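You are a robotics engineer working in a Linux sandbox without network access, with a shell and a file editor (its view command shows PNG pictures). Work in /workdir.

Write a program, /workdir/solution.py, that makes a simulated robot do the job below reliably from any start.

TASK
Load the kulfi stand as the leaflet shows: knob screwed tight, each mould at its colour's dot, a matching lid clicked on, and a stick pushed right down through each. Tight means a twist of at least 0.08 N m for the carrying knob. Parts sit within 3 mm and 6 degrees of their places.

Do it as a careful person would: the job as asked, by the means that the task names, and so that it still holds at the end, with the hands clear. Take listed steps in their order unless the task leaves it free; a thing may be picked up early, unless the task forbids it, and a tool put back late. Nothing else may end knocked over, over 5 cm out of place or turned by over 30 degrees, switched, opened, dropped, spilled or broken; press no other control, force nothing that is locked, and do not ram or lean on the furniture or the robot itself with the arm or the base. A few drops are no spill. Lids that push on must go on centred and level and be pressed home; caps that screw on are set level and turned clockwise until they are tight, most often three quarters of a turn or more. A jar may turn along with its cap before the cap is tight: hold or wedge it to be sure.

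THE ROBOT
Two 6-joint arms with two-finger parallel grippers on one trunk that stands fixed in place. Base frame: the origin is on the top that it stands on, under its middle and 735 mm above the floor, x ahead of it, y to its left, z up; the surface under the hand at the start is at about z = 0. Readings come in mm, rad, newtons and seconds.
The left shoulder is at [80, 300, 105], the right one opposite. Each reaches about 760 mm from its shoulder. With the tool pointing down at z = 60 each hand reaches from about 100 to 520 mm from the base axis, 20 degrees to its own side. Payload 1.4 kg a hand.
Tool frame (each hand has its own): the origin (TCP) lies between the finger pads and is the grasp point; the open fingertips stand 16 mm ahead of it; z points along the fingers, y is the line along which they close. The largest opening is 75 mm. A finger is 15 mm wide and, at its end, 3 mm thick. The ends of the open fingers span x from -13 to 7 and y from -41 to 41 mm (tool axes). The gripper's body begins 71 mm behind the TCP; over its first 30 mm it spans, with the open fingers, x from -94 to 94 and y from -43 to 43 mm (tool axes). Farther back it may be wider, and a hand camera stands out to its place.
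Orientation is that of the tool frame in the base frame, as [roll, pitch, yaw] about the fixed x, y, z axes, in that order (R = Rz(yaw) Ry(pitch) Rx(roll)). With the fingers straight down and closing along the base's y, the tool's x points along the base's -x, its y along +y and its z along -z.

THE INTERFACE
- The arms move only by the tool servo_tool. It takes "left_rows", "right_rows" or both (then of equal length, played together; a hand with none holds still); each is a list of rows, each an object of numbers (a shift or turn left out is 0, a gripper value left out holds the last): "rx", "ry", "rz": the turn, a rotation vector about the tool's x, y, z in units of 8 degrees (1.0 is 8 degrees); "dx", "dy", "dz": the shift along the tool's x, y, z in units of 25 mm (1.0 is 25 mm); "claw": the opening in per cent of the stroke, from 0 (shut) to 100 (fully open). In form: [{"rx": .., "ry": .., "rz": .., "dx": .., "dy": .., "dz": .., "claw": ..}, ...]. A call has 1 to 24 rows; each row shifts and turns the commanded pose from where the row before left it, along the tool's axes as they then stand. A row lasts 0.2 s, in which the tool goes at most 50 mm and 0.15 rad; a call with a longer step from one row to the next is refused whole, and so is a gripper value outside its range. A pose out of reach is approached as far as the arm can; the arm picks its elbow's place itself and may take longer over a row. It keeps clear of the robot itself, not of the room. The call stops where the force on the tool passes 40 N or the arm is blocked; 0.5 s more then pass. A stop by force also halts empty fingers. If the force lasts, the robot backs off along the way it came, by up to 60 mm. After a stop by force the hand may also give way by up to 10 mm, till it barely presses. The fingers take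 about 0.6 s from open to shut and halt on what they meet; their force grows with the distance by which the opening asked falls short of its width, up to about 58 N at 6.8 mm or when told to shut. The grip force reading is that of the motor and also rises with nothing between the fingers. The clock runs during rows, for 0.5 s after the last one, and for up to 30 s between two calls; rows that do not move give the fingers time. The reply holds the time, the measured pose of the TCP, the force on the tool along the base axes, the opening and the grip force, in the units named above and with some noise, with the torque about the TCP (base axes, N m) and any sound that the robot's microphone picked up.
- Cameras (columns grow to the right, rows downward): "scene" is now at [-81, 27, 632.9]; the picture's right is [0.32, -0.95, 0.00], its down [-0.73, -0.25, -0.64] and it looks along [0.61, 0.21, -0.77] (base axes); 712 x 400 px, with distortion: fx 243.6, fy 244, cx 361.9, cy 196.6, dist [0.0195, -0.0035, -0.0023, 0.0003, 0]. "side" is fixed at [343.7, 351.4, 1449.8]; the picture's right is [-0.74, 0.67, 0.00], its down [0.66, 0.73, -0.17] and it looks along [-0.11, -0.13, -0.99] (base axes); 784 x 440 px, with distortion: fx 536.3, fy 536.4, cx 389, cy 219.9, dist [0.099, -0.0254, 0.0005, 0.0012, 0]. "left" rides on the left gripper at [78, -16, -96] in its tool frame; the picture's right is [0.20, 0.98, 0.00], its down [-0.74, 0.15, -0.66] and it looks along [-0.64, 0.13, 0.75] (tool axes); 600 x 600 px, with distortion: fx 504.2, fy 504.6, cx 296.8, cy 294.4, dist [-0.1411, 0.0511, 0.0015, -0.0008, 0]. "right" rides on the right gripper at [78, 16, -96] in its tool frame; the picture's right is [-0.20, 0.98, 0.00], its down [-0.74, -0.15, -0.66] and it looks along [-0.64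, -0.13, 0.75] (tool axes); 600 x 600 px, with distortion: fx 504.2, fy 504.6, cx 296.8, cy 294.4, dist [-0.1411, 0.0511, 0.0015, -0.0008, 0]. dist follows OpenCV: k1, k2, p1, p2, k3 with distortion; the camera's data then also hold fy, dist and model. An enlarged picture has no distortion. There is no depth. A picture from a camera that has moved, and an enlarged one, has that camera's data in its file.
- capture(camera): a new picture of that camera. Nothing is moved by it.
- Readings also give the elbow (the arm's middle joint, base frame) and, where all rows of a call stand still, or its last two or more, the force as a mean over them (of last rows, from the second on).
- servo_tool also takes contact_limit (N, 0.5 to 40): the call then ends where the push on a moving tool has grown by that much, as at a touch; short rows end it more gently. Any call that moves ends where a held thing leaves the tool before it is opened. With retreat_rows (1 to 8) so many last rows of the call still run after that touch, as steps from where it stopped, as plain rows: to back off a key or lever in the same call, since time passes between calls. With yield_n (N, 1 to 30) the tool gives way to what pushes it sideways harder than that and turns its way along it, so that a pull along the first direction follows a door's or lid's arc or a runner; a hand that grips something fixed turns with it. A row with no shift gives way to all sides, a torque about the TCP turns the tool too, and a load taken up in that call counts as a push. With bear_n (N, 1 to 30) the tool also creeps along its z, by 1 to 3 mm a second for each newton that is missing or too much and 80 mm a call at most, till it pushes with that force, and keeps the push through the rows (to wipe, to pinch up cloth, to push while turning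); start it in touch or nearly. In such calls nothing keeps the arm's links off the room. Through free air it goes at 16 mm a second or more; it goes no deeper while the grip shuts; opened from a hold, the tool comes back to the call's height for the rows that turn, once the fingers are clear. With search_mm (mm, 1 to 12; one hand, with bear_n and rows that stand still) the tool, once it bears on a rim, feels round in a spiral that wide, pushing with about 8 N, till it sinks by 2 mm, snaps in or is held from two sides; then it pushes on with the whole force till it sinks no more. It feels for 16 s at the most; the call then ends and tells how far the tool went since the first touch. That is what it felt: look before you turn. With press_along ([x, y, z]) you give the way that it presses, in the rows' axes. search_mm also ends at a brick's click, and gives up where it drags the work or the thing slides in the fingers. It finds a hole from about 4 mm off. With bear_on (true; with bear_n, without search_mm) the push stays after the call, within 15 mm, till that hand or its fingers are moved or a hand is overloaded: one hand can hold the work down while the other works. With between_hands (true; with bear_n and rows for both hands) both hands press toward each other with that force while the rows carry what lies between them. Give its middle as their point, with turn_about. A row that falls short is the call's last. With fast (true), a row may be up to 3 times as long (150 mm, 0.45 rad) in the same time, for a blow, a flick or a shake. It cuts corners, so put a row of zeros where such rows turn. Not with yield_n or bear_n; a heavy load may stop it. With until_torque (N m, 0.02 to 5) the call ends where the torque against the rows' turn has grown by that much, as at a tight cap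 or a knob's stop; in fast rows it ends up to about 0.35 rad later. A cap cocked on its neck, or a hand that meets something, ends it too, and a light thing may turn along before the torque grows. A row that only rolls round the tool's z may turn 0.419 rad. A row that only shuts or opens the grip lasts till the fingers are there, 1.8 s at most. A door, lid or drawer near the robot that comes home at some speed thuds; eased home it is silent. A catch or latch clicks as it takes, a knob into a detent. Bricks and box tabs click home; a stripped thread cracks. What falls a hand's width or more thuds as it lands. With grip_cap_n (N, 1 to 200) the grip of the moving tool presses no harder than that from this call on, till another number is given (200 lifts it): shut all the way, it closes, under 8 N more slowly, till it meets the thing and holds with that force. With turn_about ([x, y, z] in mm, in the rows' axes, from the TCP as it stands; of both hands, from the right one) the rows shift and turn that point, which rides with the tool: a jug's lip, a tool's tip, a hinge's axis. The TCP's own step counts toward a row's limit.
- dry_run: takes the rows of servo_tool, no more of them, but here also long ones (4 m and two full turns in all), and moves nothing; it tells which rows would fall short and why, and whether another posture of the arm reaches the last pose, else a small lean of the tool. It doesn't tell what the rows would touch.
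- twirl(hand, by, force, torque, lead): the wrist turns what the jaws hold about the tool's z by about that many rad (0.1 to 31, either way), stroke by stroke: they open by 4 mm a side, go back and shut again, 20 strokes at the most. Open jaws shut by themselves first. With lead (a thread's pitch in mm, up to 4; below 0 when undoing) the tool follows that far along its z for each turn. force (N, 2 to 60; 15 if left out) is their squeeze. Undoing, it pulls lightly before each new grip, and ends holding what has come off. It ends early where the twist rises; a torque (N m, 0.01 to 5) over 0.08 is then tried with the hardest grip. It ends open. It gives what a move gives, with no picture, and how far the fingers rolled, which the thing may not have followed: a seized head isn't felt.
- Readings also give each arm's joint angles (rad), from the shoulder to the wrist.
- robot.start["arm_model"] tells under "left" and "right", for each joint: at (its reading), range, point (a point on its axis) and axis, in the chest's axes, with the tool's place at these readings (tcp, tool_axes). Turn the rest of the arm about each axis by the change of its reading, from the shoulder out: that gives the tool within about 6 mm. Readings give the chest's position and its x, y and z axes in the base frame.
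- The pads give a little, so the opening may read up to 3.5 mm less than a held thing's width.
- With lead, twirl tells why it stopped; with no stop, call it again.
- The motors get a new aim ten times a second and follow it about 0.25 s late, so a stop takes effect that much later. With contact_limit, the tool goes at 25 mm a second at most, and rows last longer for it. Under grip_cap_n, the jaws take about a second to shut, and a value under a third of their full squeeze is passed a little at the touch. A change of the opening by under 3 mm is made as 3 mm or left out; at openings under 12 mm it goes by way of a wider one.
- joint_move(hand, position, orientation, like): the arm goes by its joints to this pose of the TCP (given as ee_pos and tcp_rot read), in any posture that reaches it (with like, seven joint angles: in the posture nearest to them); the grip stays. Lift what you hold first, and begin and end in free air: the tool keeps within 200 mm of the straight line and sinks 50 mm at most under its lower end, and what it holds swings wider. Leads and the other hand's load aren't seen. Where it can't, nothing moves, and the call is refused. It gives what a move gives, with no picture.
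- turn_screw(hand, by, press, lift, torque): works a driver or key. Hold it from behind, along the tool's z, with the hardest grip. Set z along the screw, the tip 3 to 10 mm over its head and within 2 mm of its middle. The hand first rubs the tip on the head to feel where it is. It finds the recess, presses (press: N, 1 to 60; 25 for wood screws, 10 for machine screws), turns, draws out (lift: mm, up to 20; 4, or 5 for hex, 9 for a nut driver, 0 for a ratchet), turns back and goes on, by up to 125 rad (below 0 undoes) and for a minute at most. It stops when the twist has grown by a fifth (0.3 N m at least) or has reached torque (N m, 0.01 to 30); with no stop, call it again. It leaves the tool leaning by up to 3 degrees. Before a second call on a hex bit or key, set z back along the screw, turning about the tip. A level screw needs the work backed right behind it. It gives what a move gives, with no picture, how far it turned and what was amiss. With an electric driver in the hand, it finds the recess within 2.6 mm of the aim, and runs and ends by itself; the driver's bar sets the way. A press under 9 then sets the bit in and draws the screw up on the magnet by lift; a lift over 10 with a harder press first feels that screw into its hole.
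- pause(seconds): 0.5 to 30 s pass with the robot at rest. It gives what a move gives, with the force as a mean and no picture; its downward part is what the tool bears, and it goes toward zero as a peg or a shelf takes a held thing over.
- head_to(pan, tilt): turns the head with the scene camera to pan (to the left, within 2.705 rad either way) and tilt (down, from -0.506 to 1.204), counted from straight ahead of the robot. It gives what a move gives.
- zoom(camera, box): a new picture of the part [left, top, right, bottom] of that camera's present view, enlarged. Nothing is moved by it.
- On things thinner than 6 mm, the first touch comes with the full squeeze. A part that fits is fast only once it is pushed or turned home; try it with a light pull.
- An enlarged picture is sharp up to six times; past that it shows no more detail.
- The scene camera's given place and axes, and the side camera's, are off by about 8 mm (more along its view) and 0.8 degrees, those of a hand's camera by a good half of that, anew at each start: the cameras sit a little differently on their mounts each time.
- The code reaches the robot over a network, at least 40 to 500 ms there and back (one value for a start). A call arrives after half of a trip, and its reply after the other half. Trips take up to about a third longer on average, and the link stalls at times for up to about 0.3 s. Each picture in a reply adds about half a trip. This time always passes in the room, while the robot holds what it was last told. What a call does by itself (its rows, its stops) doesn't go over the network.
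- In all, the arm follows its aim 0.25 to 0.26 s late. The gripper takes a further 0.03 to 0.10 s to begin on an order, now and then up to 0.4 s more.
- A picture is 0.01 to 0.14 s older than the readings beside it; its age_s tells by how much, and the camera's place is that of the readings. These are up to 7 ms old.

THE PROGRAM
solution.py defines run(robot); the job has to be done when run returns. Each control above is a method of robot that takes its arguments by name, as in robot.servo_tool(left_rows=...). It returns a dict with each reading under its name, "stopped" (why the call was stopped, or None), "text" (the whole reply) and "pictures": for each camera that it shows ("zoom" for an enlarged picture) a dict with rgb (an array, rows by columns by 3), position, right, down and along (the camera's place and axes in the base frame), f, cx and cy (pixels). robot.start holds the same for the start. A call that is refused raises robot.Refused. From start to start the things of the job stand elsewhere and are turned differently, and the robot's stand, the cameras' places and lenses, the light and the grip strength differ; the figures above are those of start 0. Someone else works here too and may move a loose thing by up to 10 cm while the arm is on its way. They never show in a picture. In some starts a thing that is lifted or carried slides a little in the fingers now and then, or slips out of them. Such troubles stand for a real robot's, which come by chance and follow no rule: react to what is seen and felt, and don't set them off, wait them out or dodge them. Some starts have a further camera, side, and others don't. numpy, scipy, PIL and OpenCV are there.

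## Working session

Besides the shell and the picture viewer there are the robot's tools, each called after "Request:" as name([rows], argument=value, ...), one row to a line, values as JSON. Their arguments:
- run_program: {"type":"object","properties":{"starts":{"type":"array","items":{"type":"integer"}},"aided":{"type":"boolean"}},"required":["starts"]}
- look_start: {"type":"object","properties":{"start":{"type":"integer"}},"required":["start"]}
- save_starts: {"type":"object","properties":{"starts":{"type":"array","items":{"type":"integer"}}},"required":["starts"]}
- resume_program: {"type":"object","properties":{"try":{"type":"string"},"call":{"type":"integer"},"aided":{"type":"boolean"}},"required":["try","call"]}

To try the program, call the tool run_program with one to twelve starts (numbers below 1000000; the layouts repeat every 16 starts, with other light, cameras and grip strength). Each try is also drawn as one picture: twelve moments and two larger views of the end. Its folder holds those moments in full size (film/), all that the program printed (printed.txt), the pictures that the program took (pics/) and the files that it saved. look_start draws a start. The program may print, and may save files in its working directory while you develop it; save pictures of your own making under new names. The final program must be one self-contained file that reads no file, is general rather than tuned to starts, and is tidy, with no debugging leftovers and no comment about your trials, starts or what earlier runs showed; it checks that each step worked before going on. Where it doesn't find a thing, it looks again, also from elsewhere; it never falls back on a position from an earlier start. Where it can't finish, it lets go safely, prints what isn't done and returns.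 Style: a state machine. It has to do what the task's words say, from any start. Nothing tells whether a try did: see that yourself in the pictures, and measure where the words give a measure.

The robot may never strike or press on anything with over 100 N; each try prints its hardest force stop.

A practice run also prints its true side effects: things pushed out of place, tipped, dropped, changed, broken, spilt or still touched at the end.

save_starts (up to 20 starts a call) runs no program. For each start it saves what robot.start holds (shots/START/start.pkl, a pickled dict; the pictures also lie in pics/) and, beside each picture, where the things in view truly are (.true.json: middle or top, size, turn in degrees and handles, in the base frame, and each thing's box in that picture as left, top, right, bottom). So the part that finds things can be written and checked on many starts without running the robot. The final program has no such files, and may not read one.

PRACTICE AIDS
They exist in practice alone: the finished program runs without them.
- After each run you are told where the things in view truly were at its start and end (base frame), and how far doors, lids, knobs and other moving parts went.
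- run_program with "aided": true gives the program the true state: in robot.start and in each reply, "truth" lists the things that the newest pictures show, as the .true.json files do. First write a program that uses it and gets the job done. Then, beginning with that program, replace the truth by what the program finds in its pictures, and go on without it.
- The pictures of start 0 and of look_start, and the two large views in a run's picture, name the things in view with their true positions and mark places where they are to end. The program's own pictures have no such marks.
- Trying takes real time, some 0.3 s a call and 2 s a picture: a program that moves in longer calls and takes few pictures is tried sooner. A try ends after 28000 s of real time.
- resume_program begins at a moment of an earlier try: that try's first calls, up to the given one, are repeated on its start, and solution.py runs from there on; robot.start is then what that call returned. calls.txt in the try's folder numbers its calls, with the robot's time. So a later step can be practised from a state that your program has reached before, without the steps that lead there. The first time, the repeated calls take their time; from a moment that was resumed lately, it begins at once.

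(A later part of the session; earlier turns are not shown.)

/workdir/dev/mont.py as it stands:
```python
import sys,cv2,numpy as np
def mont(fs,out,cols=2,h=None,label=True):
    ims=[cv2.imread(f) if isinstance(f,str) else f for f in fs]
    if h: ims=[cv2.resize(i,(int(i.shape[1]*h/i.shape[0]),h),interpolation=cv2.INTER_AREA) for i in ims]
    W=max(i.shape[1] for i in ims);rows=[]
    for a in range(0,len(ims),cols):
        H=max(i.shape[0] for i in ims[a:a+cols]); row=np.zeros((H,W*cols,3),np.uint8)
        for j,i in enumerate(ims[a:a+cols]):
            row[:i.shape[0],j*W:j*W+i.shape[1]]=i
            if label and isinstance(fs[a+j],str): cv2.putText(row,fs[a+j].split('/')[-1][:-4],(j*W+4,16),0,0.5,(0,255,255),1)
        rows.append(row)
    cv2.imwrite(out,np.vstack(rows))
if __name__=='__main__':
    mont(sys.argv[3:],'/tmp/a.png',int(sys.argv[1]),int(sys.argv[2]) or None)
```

```bash
cd /workdir; cat src/c_vis.py
```

```text
# ---------------------------------------------------------------- pictures

def camera_pose(picture):
    axes = np.column_stack([picture["right"], picture["down"], picture["along"]])
    return np.array(picture["position"], float), Rotation.from_matrix(axes).as_matrix()


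def sample(image, pixels):
    """The image's values at an array of sub-pixel places; zero outside."""
    flat = np.clip(pixels, -9, 9999).reshape(-1, 2).astype(np.float32)
    grid = np.pad(flat, ((0, -len(flat) % 256 or 256), (0, 0))).reshape(-1, 256, 2)
    values = cv2.remap(image, grid, None, cv2.INTER_LINEAR)
    return values.reshape(grid.size // 2, -1)[:len(flat)].reshape(pixels.shape[:-1] + image.shape[2:])


def edge_field(image, blur):
    """Edge strength over the grain, as a vector at twice the edge normal's angle."""
    image = cv2.GaussianBlur(image, (0, 0), blur)
    gx, gy = cv2.Scharr(image, -1, 1, 0) / 32, cv2.Scharr(image, -1, 0, 1) / 32
    field = np.dstack([(gx * gx - gy * gy).sum(2), (2 * gx * gy).sum(2)])
    size = np.sqrt(np.linalg.norm(field, axis=2, keepdims=True))
    return field / (size + 1e-3) / max(np.median(size), 0.35)


def doubled(normals):
    x, y = normals[..., 0], normals[..., 1]
    return np.stack([x * x - y * y, 2 * x * y], -1)


FINGER_Z = [-70, -50, -37, -20, 0, 16]
FINGER_BACK, FINGER_FRONT = [-94, -64, -49, -35, -18.5, -5], [12, 11, 10, 8, 6.5, 6]
FINGER_THICK = [35, 33, 23, 10, 5, 3]


def behind_fingers(points, eye, opening):
    """Which points the fingers hide from eye, all in the tool frame."""
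    z = np.arange(-70.0, 18, 3)
    share = (z - eye[2]) / np.maximum(points[..., 2:] - eye[2], 1e-6)
    x = eye[0] + share * (points[..., :1] - eye[0])
    y = np.abs(eye[1] + share * (points[..., 1:2] - eye[1])) - opening / 2
    inside = ((x > np.interp(z, FINGER_Z, FINGER_BACK) - 2) & (x < np.interp(z, FINGER_Z, FINGER_FRONT) + 2)
              & ((y > 0) | (z < -69)) & (y < np.interp(z, FINGER_Z, FINGER_THICK) + 2))
    return (inside & (share < 0.97)).any(-1)


class View:
    """An undistorted picture with its camera's pose, its edges and its colours."""

    def __init__(self, picture, eye, frame, balance, hides=None):
        self.rgb = np.ascontiguousarray(picture["rgb"])
        self.focal, self.centre = picture["f"], np.array([picture["cx"], picture["cy"]])
        self.eye, self.frame, self.hides = eye, frame, hides
        self.tones = np.sqrt(self.rgb.astype(np.float32) * 255)
        self.edges = edge_field(self.tones, 1.0)
        self.coarse = {}
        smooth = cv2.GaussianBlur(self.rgb, (0, 0), 1.0).astype(np.float32) / 255
        smooth *= balance ** (1 - smooth.min(2, keepdims=True) ** 4)
        self.hue, self.saturation, self.value = cv2.split(cv2.cvtColor(smooth, cv2.COLOR_RGB2HSV))
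        self.masks = {}

    def depth(self, points):
        return np.maximum((points - self.eye) @ self.frame[:, 2], 1.0)

    def project(self, points):
        across = (points - self.eye) @ self.frame[:, :2]
        return across / self.depth(points)[..., None] * self.focal + self.centre

    def covers(self, points, border=3):
        pixels = self.project(points)
        size = np.array(self.rgb.shape[1::-1])
        return ((pixels > border) & (pixels < size - 1 - border)).all(-1)

    def shows(self, points):
        """Which points are in the picture and not behind the fingers."""
        seen = self.covers(points)
        return seen if self.hides is None else seen & ~self.hides(points)

    def normals(self, points, tangents):
        along = self.project(points + 0.05 * tangents) - self.project(points)
        return unit(along[..., ::-1] * [1, -1] + 1e-12)

    def mask(self, colour):
        """How well each pixel has this colour, from 0 to 1."""
        if colour not in self.masks:
            if colour == "black":
                mask = np.clip((0.42 - self.value) / 0.12, 0, 1) * (self.saturation * self.value < 0.09)
            elif colour.endswith("any"):
                mask = np.max([self.mask(colour.replace("any", name)) for name in FLAVOURS], 0)
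            else:
                hue, width, palest, darkest = TINTS[colour]
                off = np.abs((self.hue - hue + 180) % 360 - 180)
                mask = (np.clip((width - off) / 6, 0, 1) * (self.value > darkest)
                        * np.clip((self.saturation - palest) / 0.12, 0, 1))
            self.masks[colour] = mask.astype(np.float32)
        return self.masks[colour]

    def paint(self, colour, points):
        return sample(self.mask(colour), self.project(points))

    def depth_map(self, cells, solid, step):
        """For each pixel the depth of the nearest solid one among cells step mm apart; zero at the fingers."""
        covered = self.covers(cells)
        cells, depths = cells[covered], np.full(self.rgb.shape[:2], 1e4, np.float32)
        column, row = self.project(cells).astype(int).T
        np.minimum.at(depths, (row, column), np.where(solid[covered], self.depth(cells), 1e4) * self.shows(cells))
        size = 1 + int(step * self.focal / self.depth(cells).mean())
        return cv2.erode(depths, np.ones((size, size)))

    def read(self, image, depths, points):
        """The image's values at the points; zero where a point lies behind what the depth map holds."""
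        pixels = self.project(points)
        return sample(image, pixels) * (self.depth(points) < sample(depths, pixels) + 8)

    def rough_edges(self, points, normals, grain):
        """Edge evidence from 0 to 1 for outlines that may be off by about grain mm."""
        level = max(0, int(round(2 * np.log2(grain * self.focal / self.depth(points).mean()))))
        shrink = 2 ** (-level / 2)
        if level not in self.coarse:
            small = cv2.resize(self.tones, None, fx=shrink, fy=shrink, interpolation=cv2.INTER_AREA)
            field = edge_field(small, 0.8)
            self.coarse[level] = field / (np.linalg.norm(field, axis=2, keepdims=True) + 4)
        field = sample(self.coarse[level], (self.project(points) + 0.5) * shrink - 0.5)
        return (field * doubled(normals)).sum(-1)

    def nearest_edges(self, pixels, normals, reach):
        """For each outline point the offset along its normal to the likeliest edge, and a weight."""
        steps = np.arange(-np.ceil(reach.max()) - 2, np.ceil(reach.max()) + 3)
        field = sample(self.edges, pixels[:, None] + normals[:, None] * steps[:, None])
        strength = (field * doubled(normals)[:, None]).sum(-1)
        before, middle, after = strength[:, :-2], strength[:, 1:-1], strength[:, 2:]
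        peak = (middle >= before) & (middle > after) & (middle > 1.5)
        offset = steps[1:-1] + 0.5 * (before - after) / np.minimum(before - 2 * middle + after, -1e-6)
        nearness = np.exp(-0.5 * (offset / reach[:, None]) ** 2) * (np.abs(offset) < 1.5 * reach[:, None])
        merit = np.where(peak, middle / (np.abs(middle) + 6) * nearness, 0)
        best = np.arange(len(pixels)), merit.argmax(1)
        found = merit[best] > 0
        return np.where(found, offset[best], 0), found * np.clip((middle[best] - 1) / 4, 0, 1)


# ---------------------------------------------------------------- shapes

def circle(radius, height, count, centre=(0, 0, 0)):
    """Points and tangents of a level circle."""
    angles = np.arange(count) * 2 * np.pi / count
    return heading(angles) * radius + UP * height + centre, heading(angles + np.pi / 2)


class Turned:
    """A part that is round about its z axis, given by the corners of its half section.

    rims are the corners that show as edges, sides the slopes that show as silhouettes,
    and skin two circles that have the part's colour.
    """

    spins = (0.0,)

    def __init__(self, name, colour, section, rims, sides, skin):
        self.name, self.colour, self.sides = name, colour, sides
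        self.radius, self.height = np.max(section, 0)
        self.middle, self.envelope = UP * self.height / 2, np.vstack(sides).T[::-1]
        rings = [circle(r, h, int(np.clip(4 * r, 16, 64))) for r, h in rims]
        points, tangents = (np.vstack(part) for part in zip(*rings))
        self.points = points * self.bulge(points)
        ahead = points + 0.01 * tangents
        self.tangents = unit(ahead * self.bulge(ahead) - self.points)
        self.skin = np.vstack([circle(r, h, 6)[0] for r, h in skin])
        self.hull = np.vstack([circle(r, h, 4 + int(r / 2))[0] for (r0, h0), (r1, h1) in sides
                               for r, h in np.linspace((r0, h0), (r1, h1), 2 + int((h1 - h0) / 12))])
        solid = np.zeros((int(self.height * 10) + 21, int(self.radius * 10) + 11), np.uint8)
        corners = [(round(r * 10) if r else -9, round(h * 10) + 10) for r, h in section]
        cv2.fillPoly(solid, [np.array(corners, np.int32)], 1)
        self.solid = cv2.erode(solid, np.ones((5, 5), np.uint8))

    def bulge(self, points):
        """The factors by which the real surface lies out from the round one."""
        return 1.0

    def distance(self, x, y, z):
        """Roughly how far points in the part's frame are from it."""
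        radius = np.interp(z, *self.envelope)
        return np.maximum(np.hypot(x, y) - radius - 0.5, np.abs(z - self.height / 2) - self.height / 2)

    def contains(self, points):
        points = points / self.bulge(points)
        row = np.clip(points[..., 2] * 10 + 10.5, 0, self.solid.shape[0] - 1).astype(int)
        column = np.minimum(np.hypot(points[..., 0], points[..., 1]) * 10 + 0.5, self.solid.shape[1] - 1)
        return self.solid[row, column.astype(int)] > 0

    def outline(self, eye):
        """Points and tangents of the rims and silhouettes seen from eye, in the part's frame."""
        points, tangents = [self.points], [self.tangents]
        for (r0, h0), (r1, h1) in self.sides:
            cosine = (r0 + (r1 - r0) / (h1 - h0) * (eye[2] - h0)) / max(np.hypot(eye[0], eye[1]), 1e-6)
            count = max(4, int((h1 - h0) / 2))
            for sign in (-1, 1) if abs(cosine) < 1 else ():
                out = heading(np.arctan2(eye[1], eye[0]) + sign * np.arccos(cosine))
                start, run = out * r0 + UP * h0, out * (r1 - r0) + UP * (h1 - h0)
                line = start + np.outer((np.arange(count) + 0.5) / count, run)
                points.append(line * self.bulge(line))
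                tangents.append(np.tile(unit(run), (count, 1)))
        points, tangents = np.vstack(points), np.vstack(tangents)
        rays = points[:, None] + unit(eye - points)[:, None] * np.geomspace(0.6, 110, 24)[:, None]
        seen = ~self.contains(rays).any(1)
        return points[seen], tangents[seen]


class Lobed(Turned):
    """The knob, whose head has eight lobes."""

    spins = (0.0, 15 * DEG, 30 * DEG)

    def bulge(self, points):
        wave = np.cos(8 * np.arctan2(points[..., 1:2], points[..., :1])) * (points[..., 2:] > 17.5)
        return 1 + wave * [0.049, 0.049, 0]


class Lines:
    """A shape whose outline is the same from all sides."""

    name = "lines"  #dev
    spins = (0.0,)

    def __init__(self, lines, middle=(0, 0, 0)):
        self.points, self.tangents = (np.vstack(part) for part in zip(*lines))
        self.middle = np.array(middle, float)

    def outline(self, eye):
        return self.points, self.tangents


class Stand(Lines):
    """The stand's deck: six dots and six rings, about the point where the post leaves it."""

    COLOURS = FLAVOURS * 2
    radius, height = 94.0, POST_TOP - DECK

    def __init__(self):
        spokes = heading(np.arange(6) * np.pi / 3)
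        self.dots, self.rings = spokes * DOT_CIRCLE, spokes * RING_CIRCLE
        circles = [circle(9.45, 0, 36, dot) for dot in self.dots]
        circles += [circle(r, -0.5, 30, ring) for ring in self.rings for r in (19.3, 25.5)]
        super().__init__(circles + [circle(41.8, 0, 36), circle(93.7, -45, 48), circle(1.8, self.height, 12)])

    def distance(self, x, y, z):
        """Roughly how far points in the stand's frame are from its base, cups, rings, deck and post."""
        out, angle = np.hypot(x, y), (np.arctan2(y, x) + np.pi / 6) % (np.pi / 3) - np.pi / 6
        ring, level = np.hypot(out * np.cos(angle) - RING_CIRCLE, out * np.sin(angle)), np.abs(z + 3.5) - 2.5
        pieces = [(out - self.radius, z + 45), (np.abs(ring - 16) - 2, z + 36), (np.abs(ring - 22.4) - 3.2, level),
                  (out - 42, level), (out - 5, z - self.height)]
        return np.max(pieces, 1).min(0)


class Fingers(Lines):
    """The silhouettes of the wide open fingertips, in the tool frame."""

    EDGES = [((-4, 0, 16), (4.8, 0, 16)), ((-6.2, 0, 14.8), (-22, 0, -4.2)), ((6, 3, 13.5), (6, 6.6, -9)),
             ((6, 1.1, 15.7), (6, 2.3, 15.7))]

    def __init__(self):
        lines = [np.linspace(a, b, 14) + [0, 37.45, 0] for a, b in self.EDGES]
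        lines += [line * [1, -1, 1] for line in lines]
        super().__init__([(line, unit(np.gradient(line, axis=0))) for line in lines])


LID = Turned(
    "lid", "any",
    [(4.15, 11), (22, 11), (22, 0), (24.5, 0), (24.5, 13), (9, 13), (9, 18), (6.6, 18), (4.15, 15.5)],
    rims=[(24.5, 0), (24.5, 13), (9, 13), (9, 18), (6.6, 18), (4.15, 15.5)],
    sides=[((24.5, 0), (24.5, 13))], skin=[(14, 12), (21, 7)])
MOULD = Turned(
    "mould", "any",
    [(0, 0), (12.2, 0), (20.8, 74.5), (20.8, 90), (19.6, 90), (19.6, 88), (7.2, 88), (4.4, 85.1),
     (4.4, 10), (0, 10)],
    rims=[(12.2, 0), (20.8, 90), (19.6, 90), (19.5, 88), (7.2, 88), (4.4, 85.1)],
    sides=[((12.2, 0), (20.8, 74.5)), ((20.8, 74.5), (20.8, 90))], skin=[(16, 84), (12, 60)])
KNOB = Lobed(
    "knob", "black",
    [(0, 0), (8, 0), (8, 18), (14.35, 18), (14.35, 31), (11.45, 34), (0, 34)],
    rims=[(8, 0), (14.35, 18), (14.35, 31), (11.45, 34)],
    sides=[((8, 0), (8, 17)), ((14.35, 18), (14.35, 31))], skin=[(9, 25), (4, 10)])
STICK = Turned(
    "stick", "wood",
    [(0, 0), (2.2, 0), (3.5, 2.5), (3.5, 112.5), (2.2, 115), (0, 115)],
    rims=[(2.2, 0), (2.2, 115)],
    sides=[((3.5, 2.5), (3.5, 112.5))], skin=[(1, 92), (1, 110)])
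STAND = Stand()
FINGERS = Fingers()


@dataclass
class Pose:
    """Where a shape is: its origin, its axes, and how much of its outline the picture bore out."""

    origin: np.ndarray
    frame: np.ndarray
    support: float = 0.0

    @property
    def axis(self):
        return self.frame[:, 2]

    def at(self, height):
        return self.origin + self.axis * height

    def raised(self, height):
        return Pose(self.origin + UP * height, self.frame)

    def world(self, points):
        return points @ self.frame.T + self.origin

    def local(self, points):
        return (points - self.origin) @ self.frame


def carried(hold, tcp, frame):
    """The pose of a part that lies at hold in a tool with this pose."""
    return Pose(tcp + frame @ hold.origin, frame @ hold.frame, hold.support)


def aligned(pose, frame):
    """The same place and axis as pose, with the spin about the axis taken from frame."""
    return Pose(pose.origin, swing(frame[:, 2], pose.axis) @ frame, pose.support)


def flipped(shape, pose):
    """The same place with the shape's ends swapped."""
    return Pose(pose.at(shape.height), pose.frame * [1, -1, -1], pose.support)


def fallen(pose):
    return lean(pose.axis) > 20 * DEG


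def upright(origin):
    return Pose(np.array(origin, float), np.eye(3))


def visible_outline(view, shape, pose, hidden):
    points, tangents = shape.outline(pose.local(view.eye))
    points, tangents = pose.world(points), tangents @ pose.frame.T
    seen = view.shows(points)
    if hidden is not None:
        seen &= ~hidden(points, view.eye)
    return points[seen], tangents[seen]


def fit(views, shape, guess, spread, hidden=None, reaches=(2.5, 1.8, 1.2, 0.8, 0.5, 0.4), start=None):
    """Move a shape from the guess until its outline lies on the edges of the views.

    spread tells how far the guess is trusted: level and upward in mm, the lean and perhaps the yaw in rad.
    hidden(points, eye) tells which points other things cover.
    """
    trust = np.diag(1 / np.array([*spread, 1.0])[[0, 0, 1, 2, 2, 3]] ** 2)
    pose = start or guess
    moved = np.r_[pose.world(shape.middle) - guess.world(shape.middle), np.cross(guess.axis, pose.axis)]
    for reach in reaches:
        pivot, columns = pose.world(shape.middle), []
        for view in views:
            points, tangents = visible_outline(view, shape, pose, hidden)
            if len(points) < 12:
                continue
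            pixels, normals = view.project(points), view.normals(points, tangents)
            scale = view.focal / view.depth(points)
            offsets, weights = view.nearest_edges(pixels, normals, np.maximum(reach * scale, 1.2))
            inward = -(normals * (pixels - view.centre)).sum(1) / view.focal
            slopes = np.column_stack([normals, inward]) @ view.frame.T
            columns.append((np.hstack([slopes, np.cross(points - pivot, slopes)]),
                            offsets / scale, weights, np.maximum(0.3, 1 / scale)))
        if not columns:
            return Pose(guess.origin, guess.frame, 0.0)
        slopes, offsets, weights, tolerance = (np.concatenate(part) for part in zip(*columns))
        step = np.zeros(6)
        for _ in range(4):
            misses = (offsets - slopes @ step) / np.maximum(reach / 2, tolerance / 2)
            weighted = slopes.T * (weights / (1 + misses ** 2) / (2 * tolerance) ** 2)
            step = np.linalg.solve(weighted @ slopes + trust, weighted @ offsets - trust @ moved)
        moved += step
        rotation = turn(step[3:])
        support = np.mean(weights * (np.abs(offsets - slopes @ step) < tolerance))
        pose = Pose(pivot + step[:3] + rotation @ (pose.origin - pivot), rotation @ pose.frame, support)
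    return pose


def best_fit(view, shape, guess, spread, hidden=None, enough=0.85):
    """A fit that starts afresh from places near by while it may have caught neighbouring edges."""
    starts = [Pose(guess.origin, guess.frame @ turn(UP * spin)) for spin in shape.spins]
    best = max((fit([view], shape, start, spread, hidden) for start in starts), key=lambda p: p.support)
    outward = best.world(shape.middle) - view.eye
    for nudge in (view.frame[:, 1] * 1.4, outward * 0.04, view.frame[:, 0] * 1.4):
        for origin in (best.origin + nudge, best.origin - nudge):
            if 0.25 < best.support < enough:
                other = fit([view], shape, guess, spread, hidden, (1.2, 0.8, 0.6, 0.4), Pose(origin, best.frame))
                best = max(best, other, key=lambda p: p.support)
    return best


def grid_around(centre, radius, step):
    line = np.arange(-np.ceil(radius / step), np.ceil(radius / step) + 1) * step
    x, y = (a.ravel() for a in np.meshgrid(line, line))
    return (np.column_stack([x, y, 0 * x]) + centre)[np.hypot(x, y) <= radius + step / 2]


def scan(view, mask, shape, frame, places, hidden):
    """A rough score from 0 to 1 for the shape with these axes and its origin at each place on the mask."""
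    scores = np.zeros(len(places))
    skin = shape.skin @ frame.T
    likely = np.flatnonzero(sample(mask, view.project(places[:, None] + skin[::5])).max(1) > 0.3)
    likely = likely[sample(mask, view.project(places[likely, None] + skin)).mean(1) > 0.4]
    tiles = np.unique((places[likely, :2] - places[:, :2].min(0)) // 40, axis=0, return_inverse=True)[1]
    for tile in np.unique(tiles):
        members = likely[tiles.ravel() == tile]
        middle = Pose(places[members].mean(0), frame)
        points, tangents = visible_outline(view, shape, middle, hidden)
        if len(points) < 30:
            continue
        shifted = points + (places[members] - middle.origin)[:, None]
        evidence = view.rough_edges(shifted, view.normals(points, tangents), 1.2)
        scores[members] = evidence.sum(1) / (len(points) + 20)
    return scores


def find_stand(view, centre, radius):
    """The stand's pose from its coloured dots, or None."""
    places = grid_around(np.array([centre[0], centre[1], DECK]), radius, 4.0)
    best, guess = 0.0, None
    for yaw in np.arange(0, np.pi, 8 * DEG):
        frame = turn(UP * yaw)
        score = np.zeros(len(places))
        for dot, colour in zip(STAND.dots @ frame.T, STAND.COLOURS):
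            score += view.paint(colour, places[:, None] + dot + circle(5, 0, 3)[0]).mean(1)
            score -= view.paint(colour, places[:, None] + dot * [[0.3], [1.6]]).mean(1)
        if score.max() > best:
            best, guess = score.max(), Pose(places[score.argmax()], frame)
    if best < 2.2:
        return None
    pose = fit([view], STAND, guess, (30, 30, 8 * DEG, 8 * DEG), reaches=(5, 4, 3, 2.5, 2, 1.5, 1, 0.7, 0.5, 0.4))
    return pose if pose.support > 0.4 else None
```

```bash
cd /workdir; cat src/f_cal.py; cat build.py; cat dev/x0.py; cat dev/sum.sh; cat dev/views.py; ls dev runs
```

```text
# ---------------------------------------------------------------- calibration

class Calibration:
    """Finds the errors of both arms and of the head from sightings of things that stood still."""

    def __init__(self, room, cameras):
        self.room, self.cameras = room, cameras
        self.sightings, self.tips = [], []

    def add_fingers(self, arm):
        """Note where the hand camera sees its own open fingertips."""
        tool = Pose(*arm.pose)
        view = arm.look(tool.at(8), 100)
        view.hides = None
        pose = best_fit(view, FINGERS, tool, (4, 4, 0.1 * DEG, 0.1 * DEG))
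        SHOW(view, [(FINGERS, pose)], f'fingers {tool.local(pose.origin)}', None, tool)  #dev
        if pose.support > 0.75:
            self.tips.append((arm, (pose.origin - view.eye) @ view.frame))

    def add_stand(self, view, pose):
        """Note a fit of the stand, and the camera's colour cast on the board round it."""
        self.add(view, STAND, pose)
        board = pose.world(circle(104, BOARD - DECK, 90)[0])
        colours = sample(view.rgb, view.project(board[view.shows(board)])) + 1.0
        if len(colours) > 30:
            view.source[0].balance = GREY / np.median(colours / colours[:, 1:2], 0)

    def add(self, view, landmark, pose):
        """Note a free fit of the stand or of an upright part."""
        if landmark is not STAND and (pose.support < 0.65 or lean(pose.axis) > 6 * DEG):
            return
        point = pose.origin if landmark is STAND else pose.at(landmark.shape.height * 0.9)
        self.sightings.append((*view.source, landmark, (point - view.eye) @ view.frame, view.frame.T @ pose.frame))

    def solve(self, level_spread=20.0):
        """level_spread is how closely the parts are held to the height of the table or a board."""
        parts = list(dict.fromkeys(s[2] for s in self.sightings if s[2] is not STAND))
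        spread = np.concatenate([camera.SPREAD for camera in self.cameras])
        bounds = np.cumsum([len(camera.SPREAD) for camera in self.cameras])
        stand = self.room.stand
        first = np.r_[np.concatenate([camera.errors for camera in self.cameras]) / spread,
                      stand.origin[:2], np.arctan2(stand.frame[1, 0], stand.frame[0, 0]) / DEG,
                      np.ravel([part.pose.origin for part in parts])]
        groups = []
        for camera in self.cameras:
            own = [s for s in self.sightings if s[0] is camera]
            if own:
                states = [s[1] for s in own]
                state = np.array(states) if isinstance(camera, Arm) else tuple(map(np.array, zip(*states)))
                index = np.array([len(parts) if s[2] is STAND else parts.index(s[2]) for s in own])
                groups.append((camera, state, index, np.array([s[3] for s in own]), np.array([s[4] for s in own])))
        heights = np.array([part.shape.height * 0.9 for part in parts] + [0.0])

        def unpack(x):
            errors = dict(zip(self.cameras, np.split(x[:bounds[-1]] * spread, bounds[:-1])))
            x0, y0, yaw = x[bounds[-1]:bounds[-1] + 3]
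            feet = np.vstack([x[bounds[-1] + 3:].reshape(-1, 3), [x0, y0, DECK]])
            return errors, feet, turn(UP * yaw * DEG)

        def misses(x):
            errors, feet, axes = unpack(x)
            levels = feet[:-1, 2]
            terms = [x[:bounds[-1]], (levels - np.where(levels > BOARD / 2, BOARD, 0)) / level_spread]
            for camera, state, index, seen, seen_axes in groups:
                eyes, frames = camera.camera(state, errors[camera])
                off = np.einsum("ni,nij->nj", (feet + heights[:, None] * UP)[index] - eyes, frames) - seen
                reach = np.linalg.norm(seen, axis=1, keepdims=True)
                deep = (off * seen / reach).sum(1, keepdims=True)
                terms += [(off - deep * seen / reach) / (0.2 + 0.001 * reach), deep / (0.2 + 0.005 * reach)]
                whole = index == len(parts)
                if whole.any():
                    twist = Rotation.from_matrix(frames[whole] @ seen_axes[whole] @ axes.T).as_rotvec()
                    terms.append(twist / (0.0008 * DEG * reach[whole]))
            terms += [(arm.lens(errors[arm]).local(np.zeros(3)) - seen) / [0.2, 0.3, 0.7] for arm, seen in self.tips]
            return np.concatenate([term.ravel() for term in terms])

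        def robust(x):
            terms = misses(x)
            data = terms[bounds[-1]:]
            return np.r_[terms[:bounds[-1]], data / (1 + (data / 2) ** 2) ** 0.25]

        solution = least_squares(robust, first, method="lm", max_nfev=40 * len(first))
        errors, feet, axes = unpack(solution.x)
        for camera in self.cameras:
            camera.correct(errors[camera])
        for part, foot in zip(parts, feet):
            part.pose = upright(foot)
        self.room.stand = Pose(feet[-1], axes)
        LOG('calib n', len(self.sightings), 'rms', np.sqrt(np.mean(misses(solution.x)[bounds[-1]:] ** 2)), 'stand', feet[-1], *[np.r_[e[:9] / DEG, e[9:]].round(1) if len(e) > 6 else '' for e in errors.values()], 'levels', feet[:-1, 2].round(1))  #dev


import glob,sys,re,os
def text(final=False,resume=()):
    s=''.join(open(f).read() for f in sorted(glob.glob('/workdir/src/*.py')))
    if final: return ''.join(l for l in s.splitlines(True) if not l.rstrip().endswith('#dev'))
    return s+open('/workdir/dev/devpart.py').read()+(open(os.environ['EXP']).read() if os.environ.get('EXP') else '')+f'RESUME = {resume!r}\n'+''.join(f'{k} = {os.environ.get(k,"")!r}\n' for k in ('STOP','DROP','BEGIN'))
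def resume(a):
    return (sorted(glob.glob(f'/workdir/runs/{a[0]}*'))[0],int(a[1]),int(a[2]) if len(a)>2 else 0) if a else ()
if __name__=='__main__':
    a=sys.argv[1:]
    s=text(True) if a==['final'] else text(False,resume(a))
    compile(s,'solution.py','exec'); open('/workdir/solution.py','w').write(s); print(len(s.splitlines()),'lines')
exec(open('/workdir/dev/w0.py').read())
def drilljob(run):
    n=[l.split('|')[0] for l in open(folder(run)+'/log.txt') if 'DRILL snap' in l][0]; return at(run,int(n))
def mkview(job,d):
    v=View(dict(rgb=cv2.imdecode(d['rgb'],1),f=d['f'],cx=d['c'][0],cy=d['c'][1]),d['eye'],d['frame'],np.ones(3))
    if d['hand']:
        arm=getattr(job,d['hand']); tool=Pose(*arm.chain.forward(d['state']+arm.errors[:6])); lens=arm.lens(arm.errors).origin
        v.hides=lambda p:behind_fingers(tool.local(p),lens,d['opening'])
    return v
def drill(run): return [(int(f[-6:-4]),pickle.load(open(f,'rb'))) for f in sorted(glob.glob(folder(run)+'/drill/*.pkl'))]
def tile(ims,cols,h,name='/tmp/a.png'):
    ims=[cv2.resize(i,(h*i.shape[1]//i.shape[0],h),interpolation=cv2.INTER_AREA) for i in ims]; w=max(i.shape[1] for i in ims)
    ims=[np.pad(i,((0,0),(0,w-i.shape[1]),(0,0))) for i in ims]; ims+=[ims[0]*0]*(-len(ims)%cols)
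    cv2.imwrite(name,np.vstack([np.hstack(ims[i:i+cols]) for i in range(0,len(ims),cols)]))
#!/bin/bash
# sum.sh RUN [pattern]: key lines of a run's log
for d in /workdir/runs/$1*; do echo "== $d"; grep -E "${2:-TROUBLE|seated|knob \(|push|Trace|Error|END|STATE (search|finish)|click|thud|crack}" $d/log.txt | grep -v truth | cut -c1-${3:-200}; done
# montage of the zoom pictures of given calls: views.py RUN COLS HEIGHT call...
exec(open('/workdir/dev/w0.py').read())
old=RECORDS(folder(sys.argv[1])); mont([old[int(n)][2]['pictures']['zoom']['file'] for n in sys.argv[4:]],'/tmp/a.png',int(sys.argv[2]),int(sys.argv[3]) or None)
dev:
at.py
base0.py
c1.py
devpart.py
devpart_old.py
ed.py
exp1.py
g1.pkl
g1.py
g2.pkl
g2.py
g3.py
g4.py
g5.pkl
g5.py
g6.py
g7.py
g8.py
kin0.py
lib.py
mont.py
sum.sh
t1.py
t2.py
t3.pkl
t3.py
t4.py
t5.pkl
t5.py
t6.py
t7.py
t8.py
t9.py
u1.py
u1b.py
u2.py
u3.py
u4.py
u5.py
u6.py
v1.py
v2.py
v3.py
v4.py
v5.py
v6.py
v7.py
views.py
vis0.py
w0.py
w1.py
w2.py
w3.py
w4.py
x0.py
x1.py
x2.py
x3.py
x4.py

runs:
002_start8
003_start2
004_start2
005_start15
005_start2
005_start7
006_start9
007_start1
008_start1
009_start1
009_start12
009_start7
010_start2
011_start2
012_start2
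012_start9
013_start2
014_start2
015_start2
015_start9
016_start2
016_start9
017_start0
017_start1
017_start10
017_start13
017_start14
017_start3
017_start5
017_start8
018_start2
018_start9
019_start9
020_start9
021_start2
021_start4
022_start11
022_start6
023_start6
024_start22
024_start25
025_start22
025_start25
```

```bash
cd /workdir; cat dev/w0.py; cat dev/devpart.py
```

```text
# at(run, call): Job restored from a snapshot, with the current src; recview(job, run, call): a recorded view
import sys,os; sys.path[:0]=['/workdir','/workdir/dev']
import build; exec(compile(build.text(),'sol','exec'))
from mont import mont
os.makedirs('/tmp/w',exist_ok=True); os.chdir('/tmp/w')
def LOG(*a): pass
def folder(run): return sorted(glob.glob(f'/workdir/runs/{run}*'))[0]
def at(run,call):
    D=LOAD(folder(run),call)
    class R: Refused=RuntimeError
    rb=R(); rb.start=D['start']; job=Job(rb); RESTORE(job,D); return job
_old={}
def recview(job,run,call):
    name,kw,r=_old.setdefault(run,None) and _old[run][call] or _old.__setitem__(run,RECORDS(folder(run))) or _old[run][call]
    p=dict(r['pictures']['zoom']); p['rgb']=cv2.imread(p['file'])[...,::-1].copy(); job.robot.zoom=lambda **k:dict(pictures=dict(zoom=p))
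    cam={'scene':job.eyes.head,'left':job.left,'right':job.right}[kw['camera']]
    if kw['camera']!='scene': cam.opening=r.get(cam.hand+'_opening') or next(_old[run][n][2][cam.hand+'_opening'] for n in range(call,0,-1) if cam.hand+'_opening' in _old[run][n][2])
    return cam.look(np.array([200.,0,0]),100)
def overlay(view,items,hidden=None,text=None):
    im=view.rgb[...,::-1].copy()
    for shape,pose in items:
        for u in view.project(visible_outline(view,shape,pose,hidden)[0]): cv2.circle(im,(int(u[0]*16),int(u[1]*16)),16,(0,0,255) if shape.name not in('mould','lid') else (255,0,0),-1,cv2.LINE_AA,4)
    if text: cv2.putText(im,text,(4,20),0,0.7,(0,255,255),2)
    return im


# ================================================================ dev only
import os, pickle, time, traceback, glob
np.set_printoptions(precision=2, suppress=True, linewidth=200, legacy='1.25')
DEV = dict(n=0, log=None, shots=0, t0=time.time(), truth=None, time=0)
def LOG(*a):
    if DEV['log'] is None: DEV['log'] = open('log.txt', 'w')
    print('%d|%.0f' % (DEV['n'], DEV['time']), *[round(float(x), 2) if isinstance(x, (float, np.floating)) else x for x in a], file=DEV['log'], flush=True)
def SHOW(view, items, text, hidden=None, guess=None):
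    sh, po = items[0]
    if po is None: LOG('see', text, None); return
    LOG('see', text, 'sup', po.support, po.origin, 'lean', lean(po.axis) / DEG, *(('d', po.world(sh.middle) - guess.world(sh.middle)) if guess else ()))
    if not DEV.get('draw'): return
    im = view.rgb[..., ::-1].copy()
    P, T = visible_outline(view, sh, po, hidden)
    for u in view.project(P): cv2.circle(im, (int(u[0] * 16), int(u[1] * 16)), 16, (255, 0, 0) if sh.name in ('mould', 'lid') else (0, 0, 255), -1, cv2.LINE_AA, 4)
    cv2.putText(im, '%d %s %.2f' % (DEV['n'], text, po.support), (4, 20), 0, 0.7, (0, 255, 255), 2)
    DEV['shots'] += 1; os.makedirs('fits', exist_ok=True); cv2.imwrite('fits/%04d_%03d.jpg' % (DEV['n'], DEV['shots'] % 1000), im)
def TRUTH(job):
    pickle.dump([(s[0].hand if hasattr(s[0],"hand") else "head", s[1], "stand" if s[2] is STAND else (str(s[2]), s[2].shape.height, s[2].pose.origin.copy()), s[3], s[4]) for s in job.eyes.calibration.sightings], open("sight.pkl", "wb"))
    T = list(DEV.get('alltruth', {}).values())
    for p in job.room.parts:
        c = p.pose.world(p.shape.middle); t = min(T, key=lambda t: np.linalg.norm(c - t['centre']), default=None)
        LOG('part', str(p), c, 'lean', lean(p.pose.axis) / DEG, 'err', c - t['centre'] if t and np.linalg.norm(c - t['centre']) < 30 else None)
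def SNAP(job, state):
    room = job.room; P = lambda p: p and (p.origin, p.frame); I = lambda p: room.parts.index(p) if p else None
    start = {k: v for k, v in job.robot.start.items() if k not in ('truth', 'text')}
    start['pictures'] = {k: dict(p, rgb=p['rgb'].shape) for k, p in start['pictures'].items()}
    D = dict(state=state, stand=P(room.stand), parts=[dict(vars(p), shape=p.shape.name, pose=P(p.pose)) for p in room.parts],
             holders=[(b.low, b.high) for b in room.holders], leaflet=room.leaflet, basket=room.basket, bare=np.packbits(room.bare),
             arms=[(a.errors, a.reading, a.opening, I(a.load), P(a.hold), a.random) for a in job.arms], balance=[c.balance for c in job.eyes.calibration.cameras], grips=[(a.grip and vars(a.grip), a.barred) for a in job.arms], head=(job.eyes.head.errors, job.eyes.head.stated),
             start=start, part=I(job.part), job={k: v for k, v in vars(job).items() if k in ('ring', 'calibrated', 'checks', 'troubles', 'hints')})
    os.makedirs('snaps', exist_ok=True)
    if not os.path.exists('snaps/%d.pkl' % DEV['n']): pickle.dump(D, open('snaps/%d.pkl' % DEV['n'], 'wb'))
def RESTORE(job, D):
    if not D: return job.survey
    room = job.room; P = lambda p: p and Pose(*p); S = {s.name: s for s in COUNTS}
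    room.stand = P(D['stand']); room.parts = [Part(**dict(p, shape=S[p['shape']], pose=P(p['pose']))) for p in D['parts']]; I = lambda i: None if i is None else room.parts[i]
    room.holders = [Box(*b) for b in D['holders']]; room.leaflet, room.basket = D['leaflet'], D['basket']
    room.bare = np.unpackbits(D['bare'])[:room.bare.size].reshape(room.bare.shape) > 0
    for a, (e, q, o, l, h, r) in zip(job.arms, D['arms']):
        a.correct(e); a.reading, a.opening, a.load, a.hold, a.random = q, o, I(l), P(h), r
    for a, (g, b) in zip(job.arms, D.get('grips', [(None, [])] * 2)): a.grip, a.barred = Grip(**g) if g else a.load and GRIPS[a.load.shape][0], list(b)
    for c, b in zip(job.eyes.calibration.cameras, D.get('balance', ())): c.balance = b
    job.eyes.head.errors, job.eyes.head.stated = D['head']; vars(job).update(D['job']); job.part = I(D['part'])
    return getattr(job, BEGIN or D['state'])
def VIEW(v):
    cam, state = v.source
    return dict(rgb=cv2.imencode('.png', v.rgb)[1], f=v.focal, c=v.centre, eye=v.eye, frame=v.frame, hand=getattr(cam, 'hand', None), state=state, opening=getattr(cam, 'opening', 0))
def DRILL(job):
    room, eyes, hands = job.room, job.eyes, job.hands; rng = np.random.default_rng(int(abs(room.stand.origin[0]) * 100))
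    S, L, M = room.all(STICK), room.all(LID), room.all(MOULD); os.makedirs('drill', exist_ok=True); SNAP(job, 'choose'); LOG('DRILL snap')
    for n, part in enumerate(S[:3] + room.all(KNOB) + L + S[3:] + M[:5]):
        arm = job.right if part.shape in (STICK, KNOB) else job.left
        try:
            job.park(arm.other); hands.take(arm, part)
            before = {tuple(t['centre']) for t in arm.reply.get('truth', ())}; claw = 100 * (arm.grip.width + 5) / 75
            if rng.random() < 0.3: arm.load = None; arm.servo([{'claw': claw}]); how = 'lift'
            else:
                goal = room.stand.origin * [1, 1, 0] + heading(rng.uniform(0, 6.3)) * 66 * (part.shape is STICK) + UP * (225 if part.shape is STICK else 165) if arm is job.right else np.array([190., 20, 110 if part.shape is MOULD else 40]) if rng.random() < 0.4 else np.array([215., -70, 165])
                vias = arm.route(arm.postures(goal, tool_frame(np.arctan2(*(goal - arm.chain.base)[1::-1]), (0 if part.shape is KNOB else 26) * DEG))[0], arm.opening)
                rows = arm.rows(vias, 22); k = int(rng.uniform(0.15, 0.95) * len(rows)); arm.load = None; rows[k]['claw'] = claw; arm.servo(rows[:k + 4]); how = 'way'
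            where = arm.pose[0]; part.lose(); r = job.robot.pause(seconds=2)
            hands.get_clear(arm); job.park(arm); over = eyes.overview(); r = job.robot.pause(seconds=0.5)
            new = [t for t in r.get('truth', ()) if tuple(t['centre']) not in before and part.shape.name in t['name'].split()[-1]]
            LOG('DROP', n, str(part), how, where, [(t['centre'], t['tilt']) for t in new])
            seen = [h for h in eyes.glimpses(over) if all(gap(h, o) > 30 for o in DEV.setdefault('old', []))] if part.shape is LID else []
            place = np.array(new[0]['centre']) + rng.normal(0, 12, 3) if new else min(seen, key=lambda h: gap(h, where), default=where)
            place = place * [1, 1, 0] + 25 * UP; DEV.setdefault('old', []).append(place)
            a = job.right if place[1] < 60 else job.left; job.park(a.other); ahead = np.arctan2(*(place - a.chain.base)[1::-1])
            near = [VIEW(a.look(place, 300)) for side in (-45, 0, 45) if eyes.vantage(a, place, ahead + side * DEG)]
            pickle.dump(dict(part=room.parts.index(part), where=where, place=place, truth=new, over=[VIEW(v) for v in over], near=near), open('drill/%02d.pkl' % n, 'wb'))
        except Exception as e:
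            LOG('TROUBLE', traceback.format_exc()[-400:]); arm.load = None; hands.get_clear(arm)
def LOAD(source, first):
    D = pickle.load(open(f'{source}/snaps/{first}.pkl', 'rb'))
    for p in D['start']['pictures'].values(): p['rgb'] = np.zeros(p['rgb'], np.uint8)
    return D
def RECORDS(source):
    f = open(source + '/rec.pkl', 'rb'); old = {}
    while True:
        try: r = pickle.load(f)
        except Exception: break
        old[r[3] if len(r) > 3 else len(old)] = r[:3]
    pics = sorted(glob.glob(source + '/pics/*_zoom.png'), key=lambda f: int(os.path.basename(f).split('_')[0]))
    for n in sorted(old)[::-1]:
        for k, p in old[n][2].get('pictures', {}).items():
            if not os.path.isabs(p['file']): p['file'] = pics.pop() if k == 'zoom' else source + '/' + p['file']
    return old
class Recorder:
    """Logs calls; begins at a snapshot of an earlier try and replays its calls up to `upto`."""
    def __init__(self, robot, source=None, first=0, upto=0):
        self.robot, self.upto, self.old = robot, upto, RECORDS(source) if upto > first else {}
        self.out = open('rec.pkl', 'wb'); self.Refused = getattr(robot, 'Refused', RuntimeError)
        DEV['snap'] = LOAD(source, first) if first else None
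        self.start = DEV['snap']['start'] if first else self.keep('start', {}, self.recall(0) if source else robot.start)
        DEV['n'] = first
    def recall(self, n):
        r = self.old[n][2]
        return dict(r, pictures={k: dict(p, rgb=cv2.imread(p['file'])[..., ::-1].copy()) for k, p in r.get('pictures', {}).items()})
    def keep(self, name, kw, r):
        lean_r = dict(r, pictures={k: dict({a: b for a, b in p.items() if a != 'rgb'}, file=p.get('file') or 'pics/%03d_%s.png' % (DEV['n'], k)) for k, p in (r.get('pictures') or {}).items()})
        pickle.dump((name, kw, lean_r, DEV['n']), self.out); self.out.flush(); return r
    def __getattr__(self, name):
        def call(**kw):
            DEV['n'] += 1
            if DEV['n'] <= self.upto:
                if DEV['n'] not in self.old or self.old[DEV['n']][0] != name: raise SystemExit('replay ends at %d (%s)' % (DEV['n'], name))
                r = self.recall(DEV['n'])
            else: r = getattr(self.robot, name)(**kw)
            DEV['time'] = r.get('time', DEV['time'])
            if name != 'zoom':
                h = 'left' if 'left_rows' in kw or kw.get('hand') == 'left' else 'right'
                extra = [l for l in r['text'].split('\n') if l and not l.startswith(('left_', 'right_', 'time:', 'chest', 'head pan', 'truth', 'left joints allow', 'right joints allow'))]
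                LOG('  ', name[:5], h[0], len(kw.get(h + '_rows', ())), {k: v for k, v in kw.items() if 'rows' not in k} or '', r.get(h + '_ee_pos'), 'F', r.get(h + '_ft_force'), 'T', r.get(h + '_wrist_torque'), 'o', r.get(h + '_opening'), r.get(h + '_grasp_force'), (r.get('stopped') or '')[:70], ' '.join(extra)[:300])
            for t in r.get('truth') or ():
                key = (t['name'], tuple(t['centre']), t.get('tilt'), t.get('turned', t.get('turn', t.get('yaw'))) if 'knob' in t['name'] else '')
                if key not in DEV.setdefault('known', set()) and DEV['n'] > 12: LOG('     truth', *key)
                DEV['known'].add(key); DEV.setdefault('alltruth', {})[key[:2]] = t
            return self.keep(name, kw, r)
        return call
_run = run
def run(robot):
    try: _run(Recorder(robot, *RESUME))
    except Exception: LOG(traceback.format_exc()); print(traceback.format_exc()[-500:])
    LOG('END real', time.time() - DEV['t0'], 'cpu', time.process_time())
```

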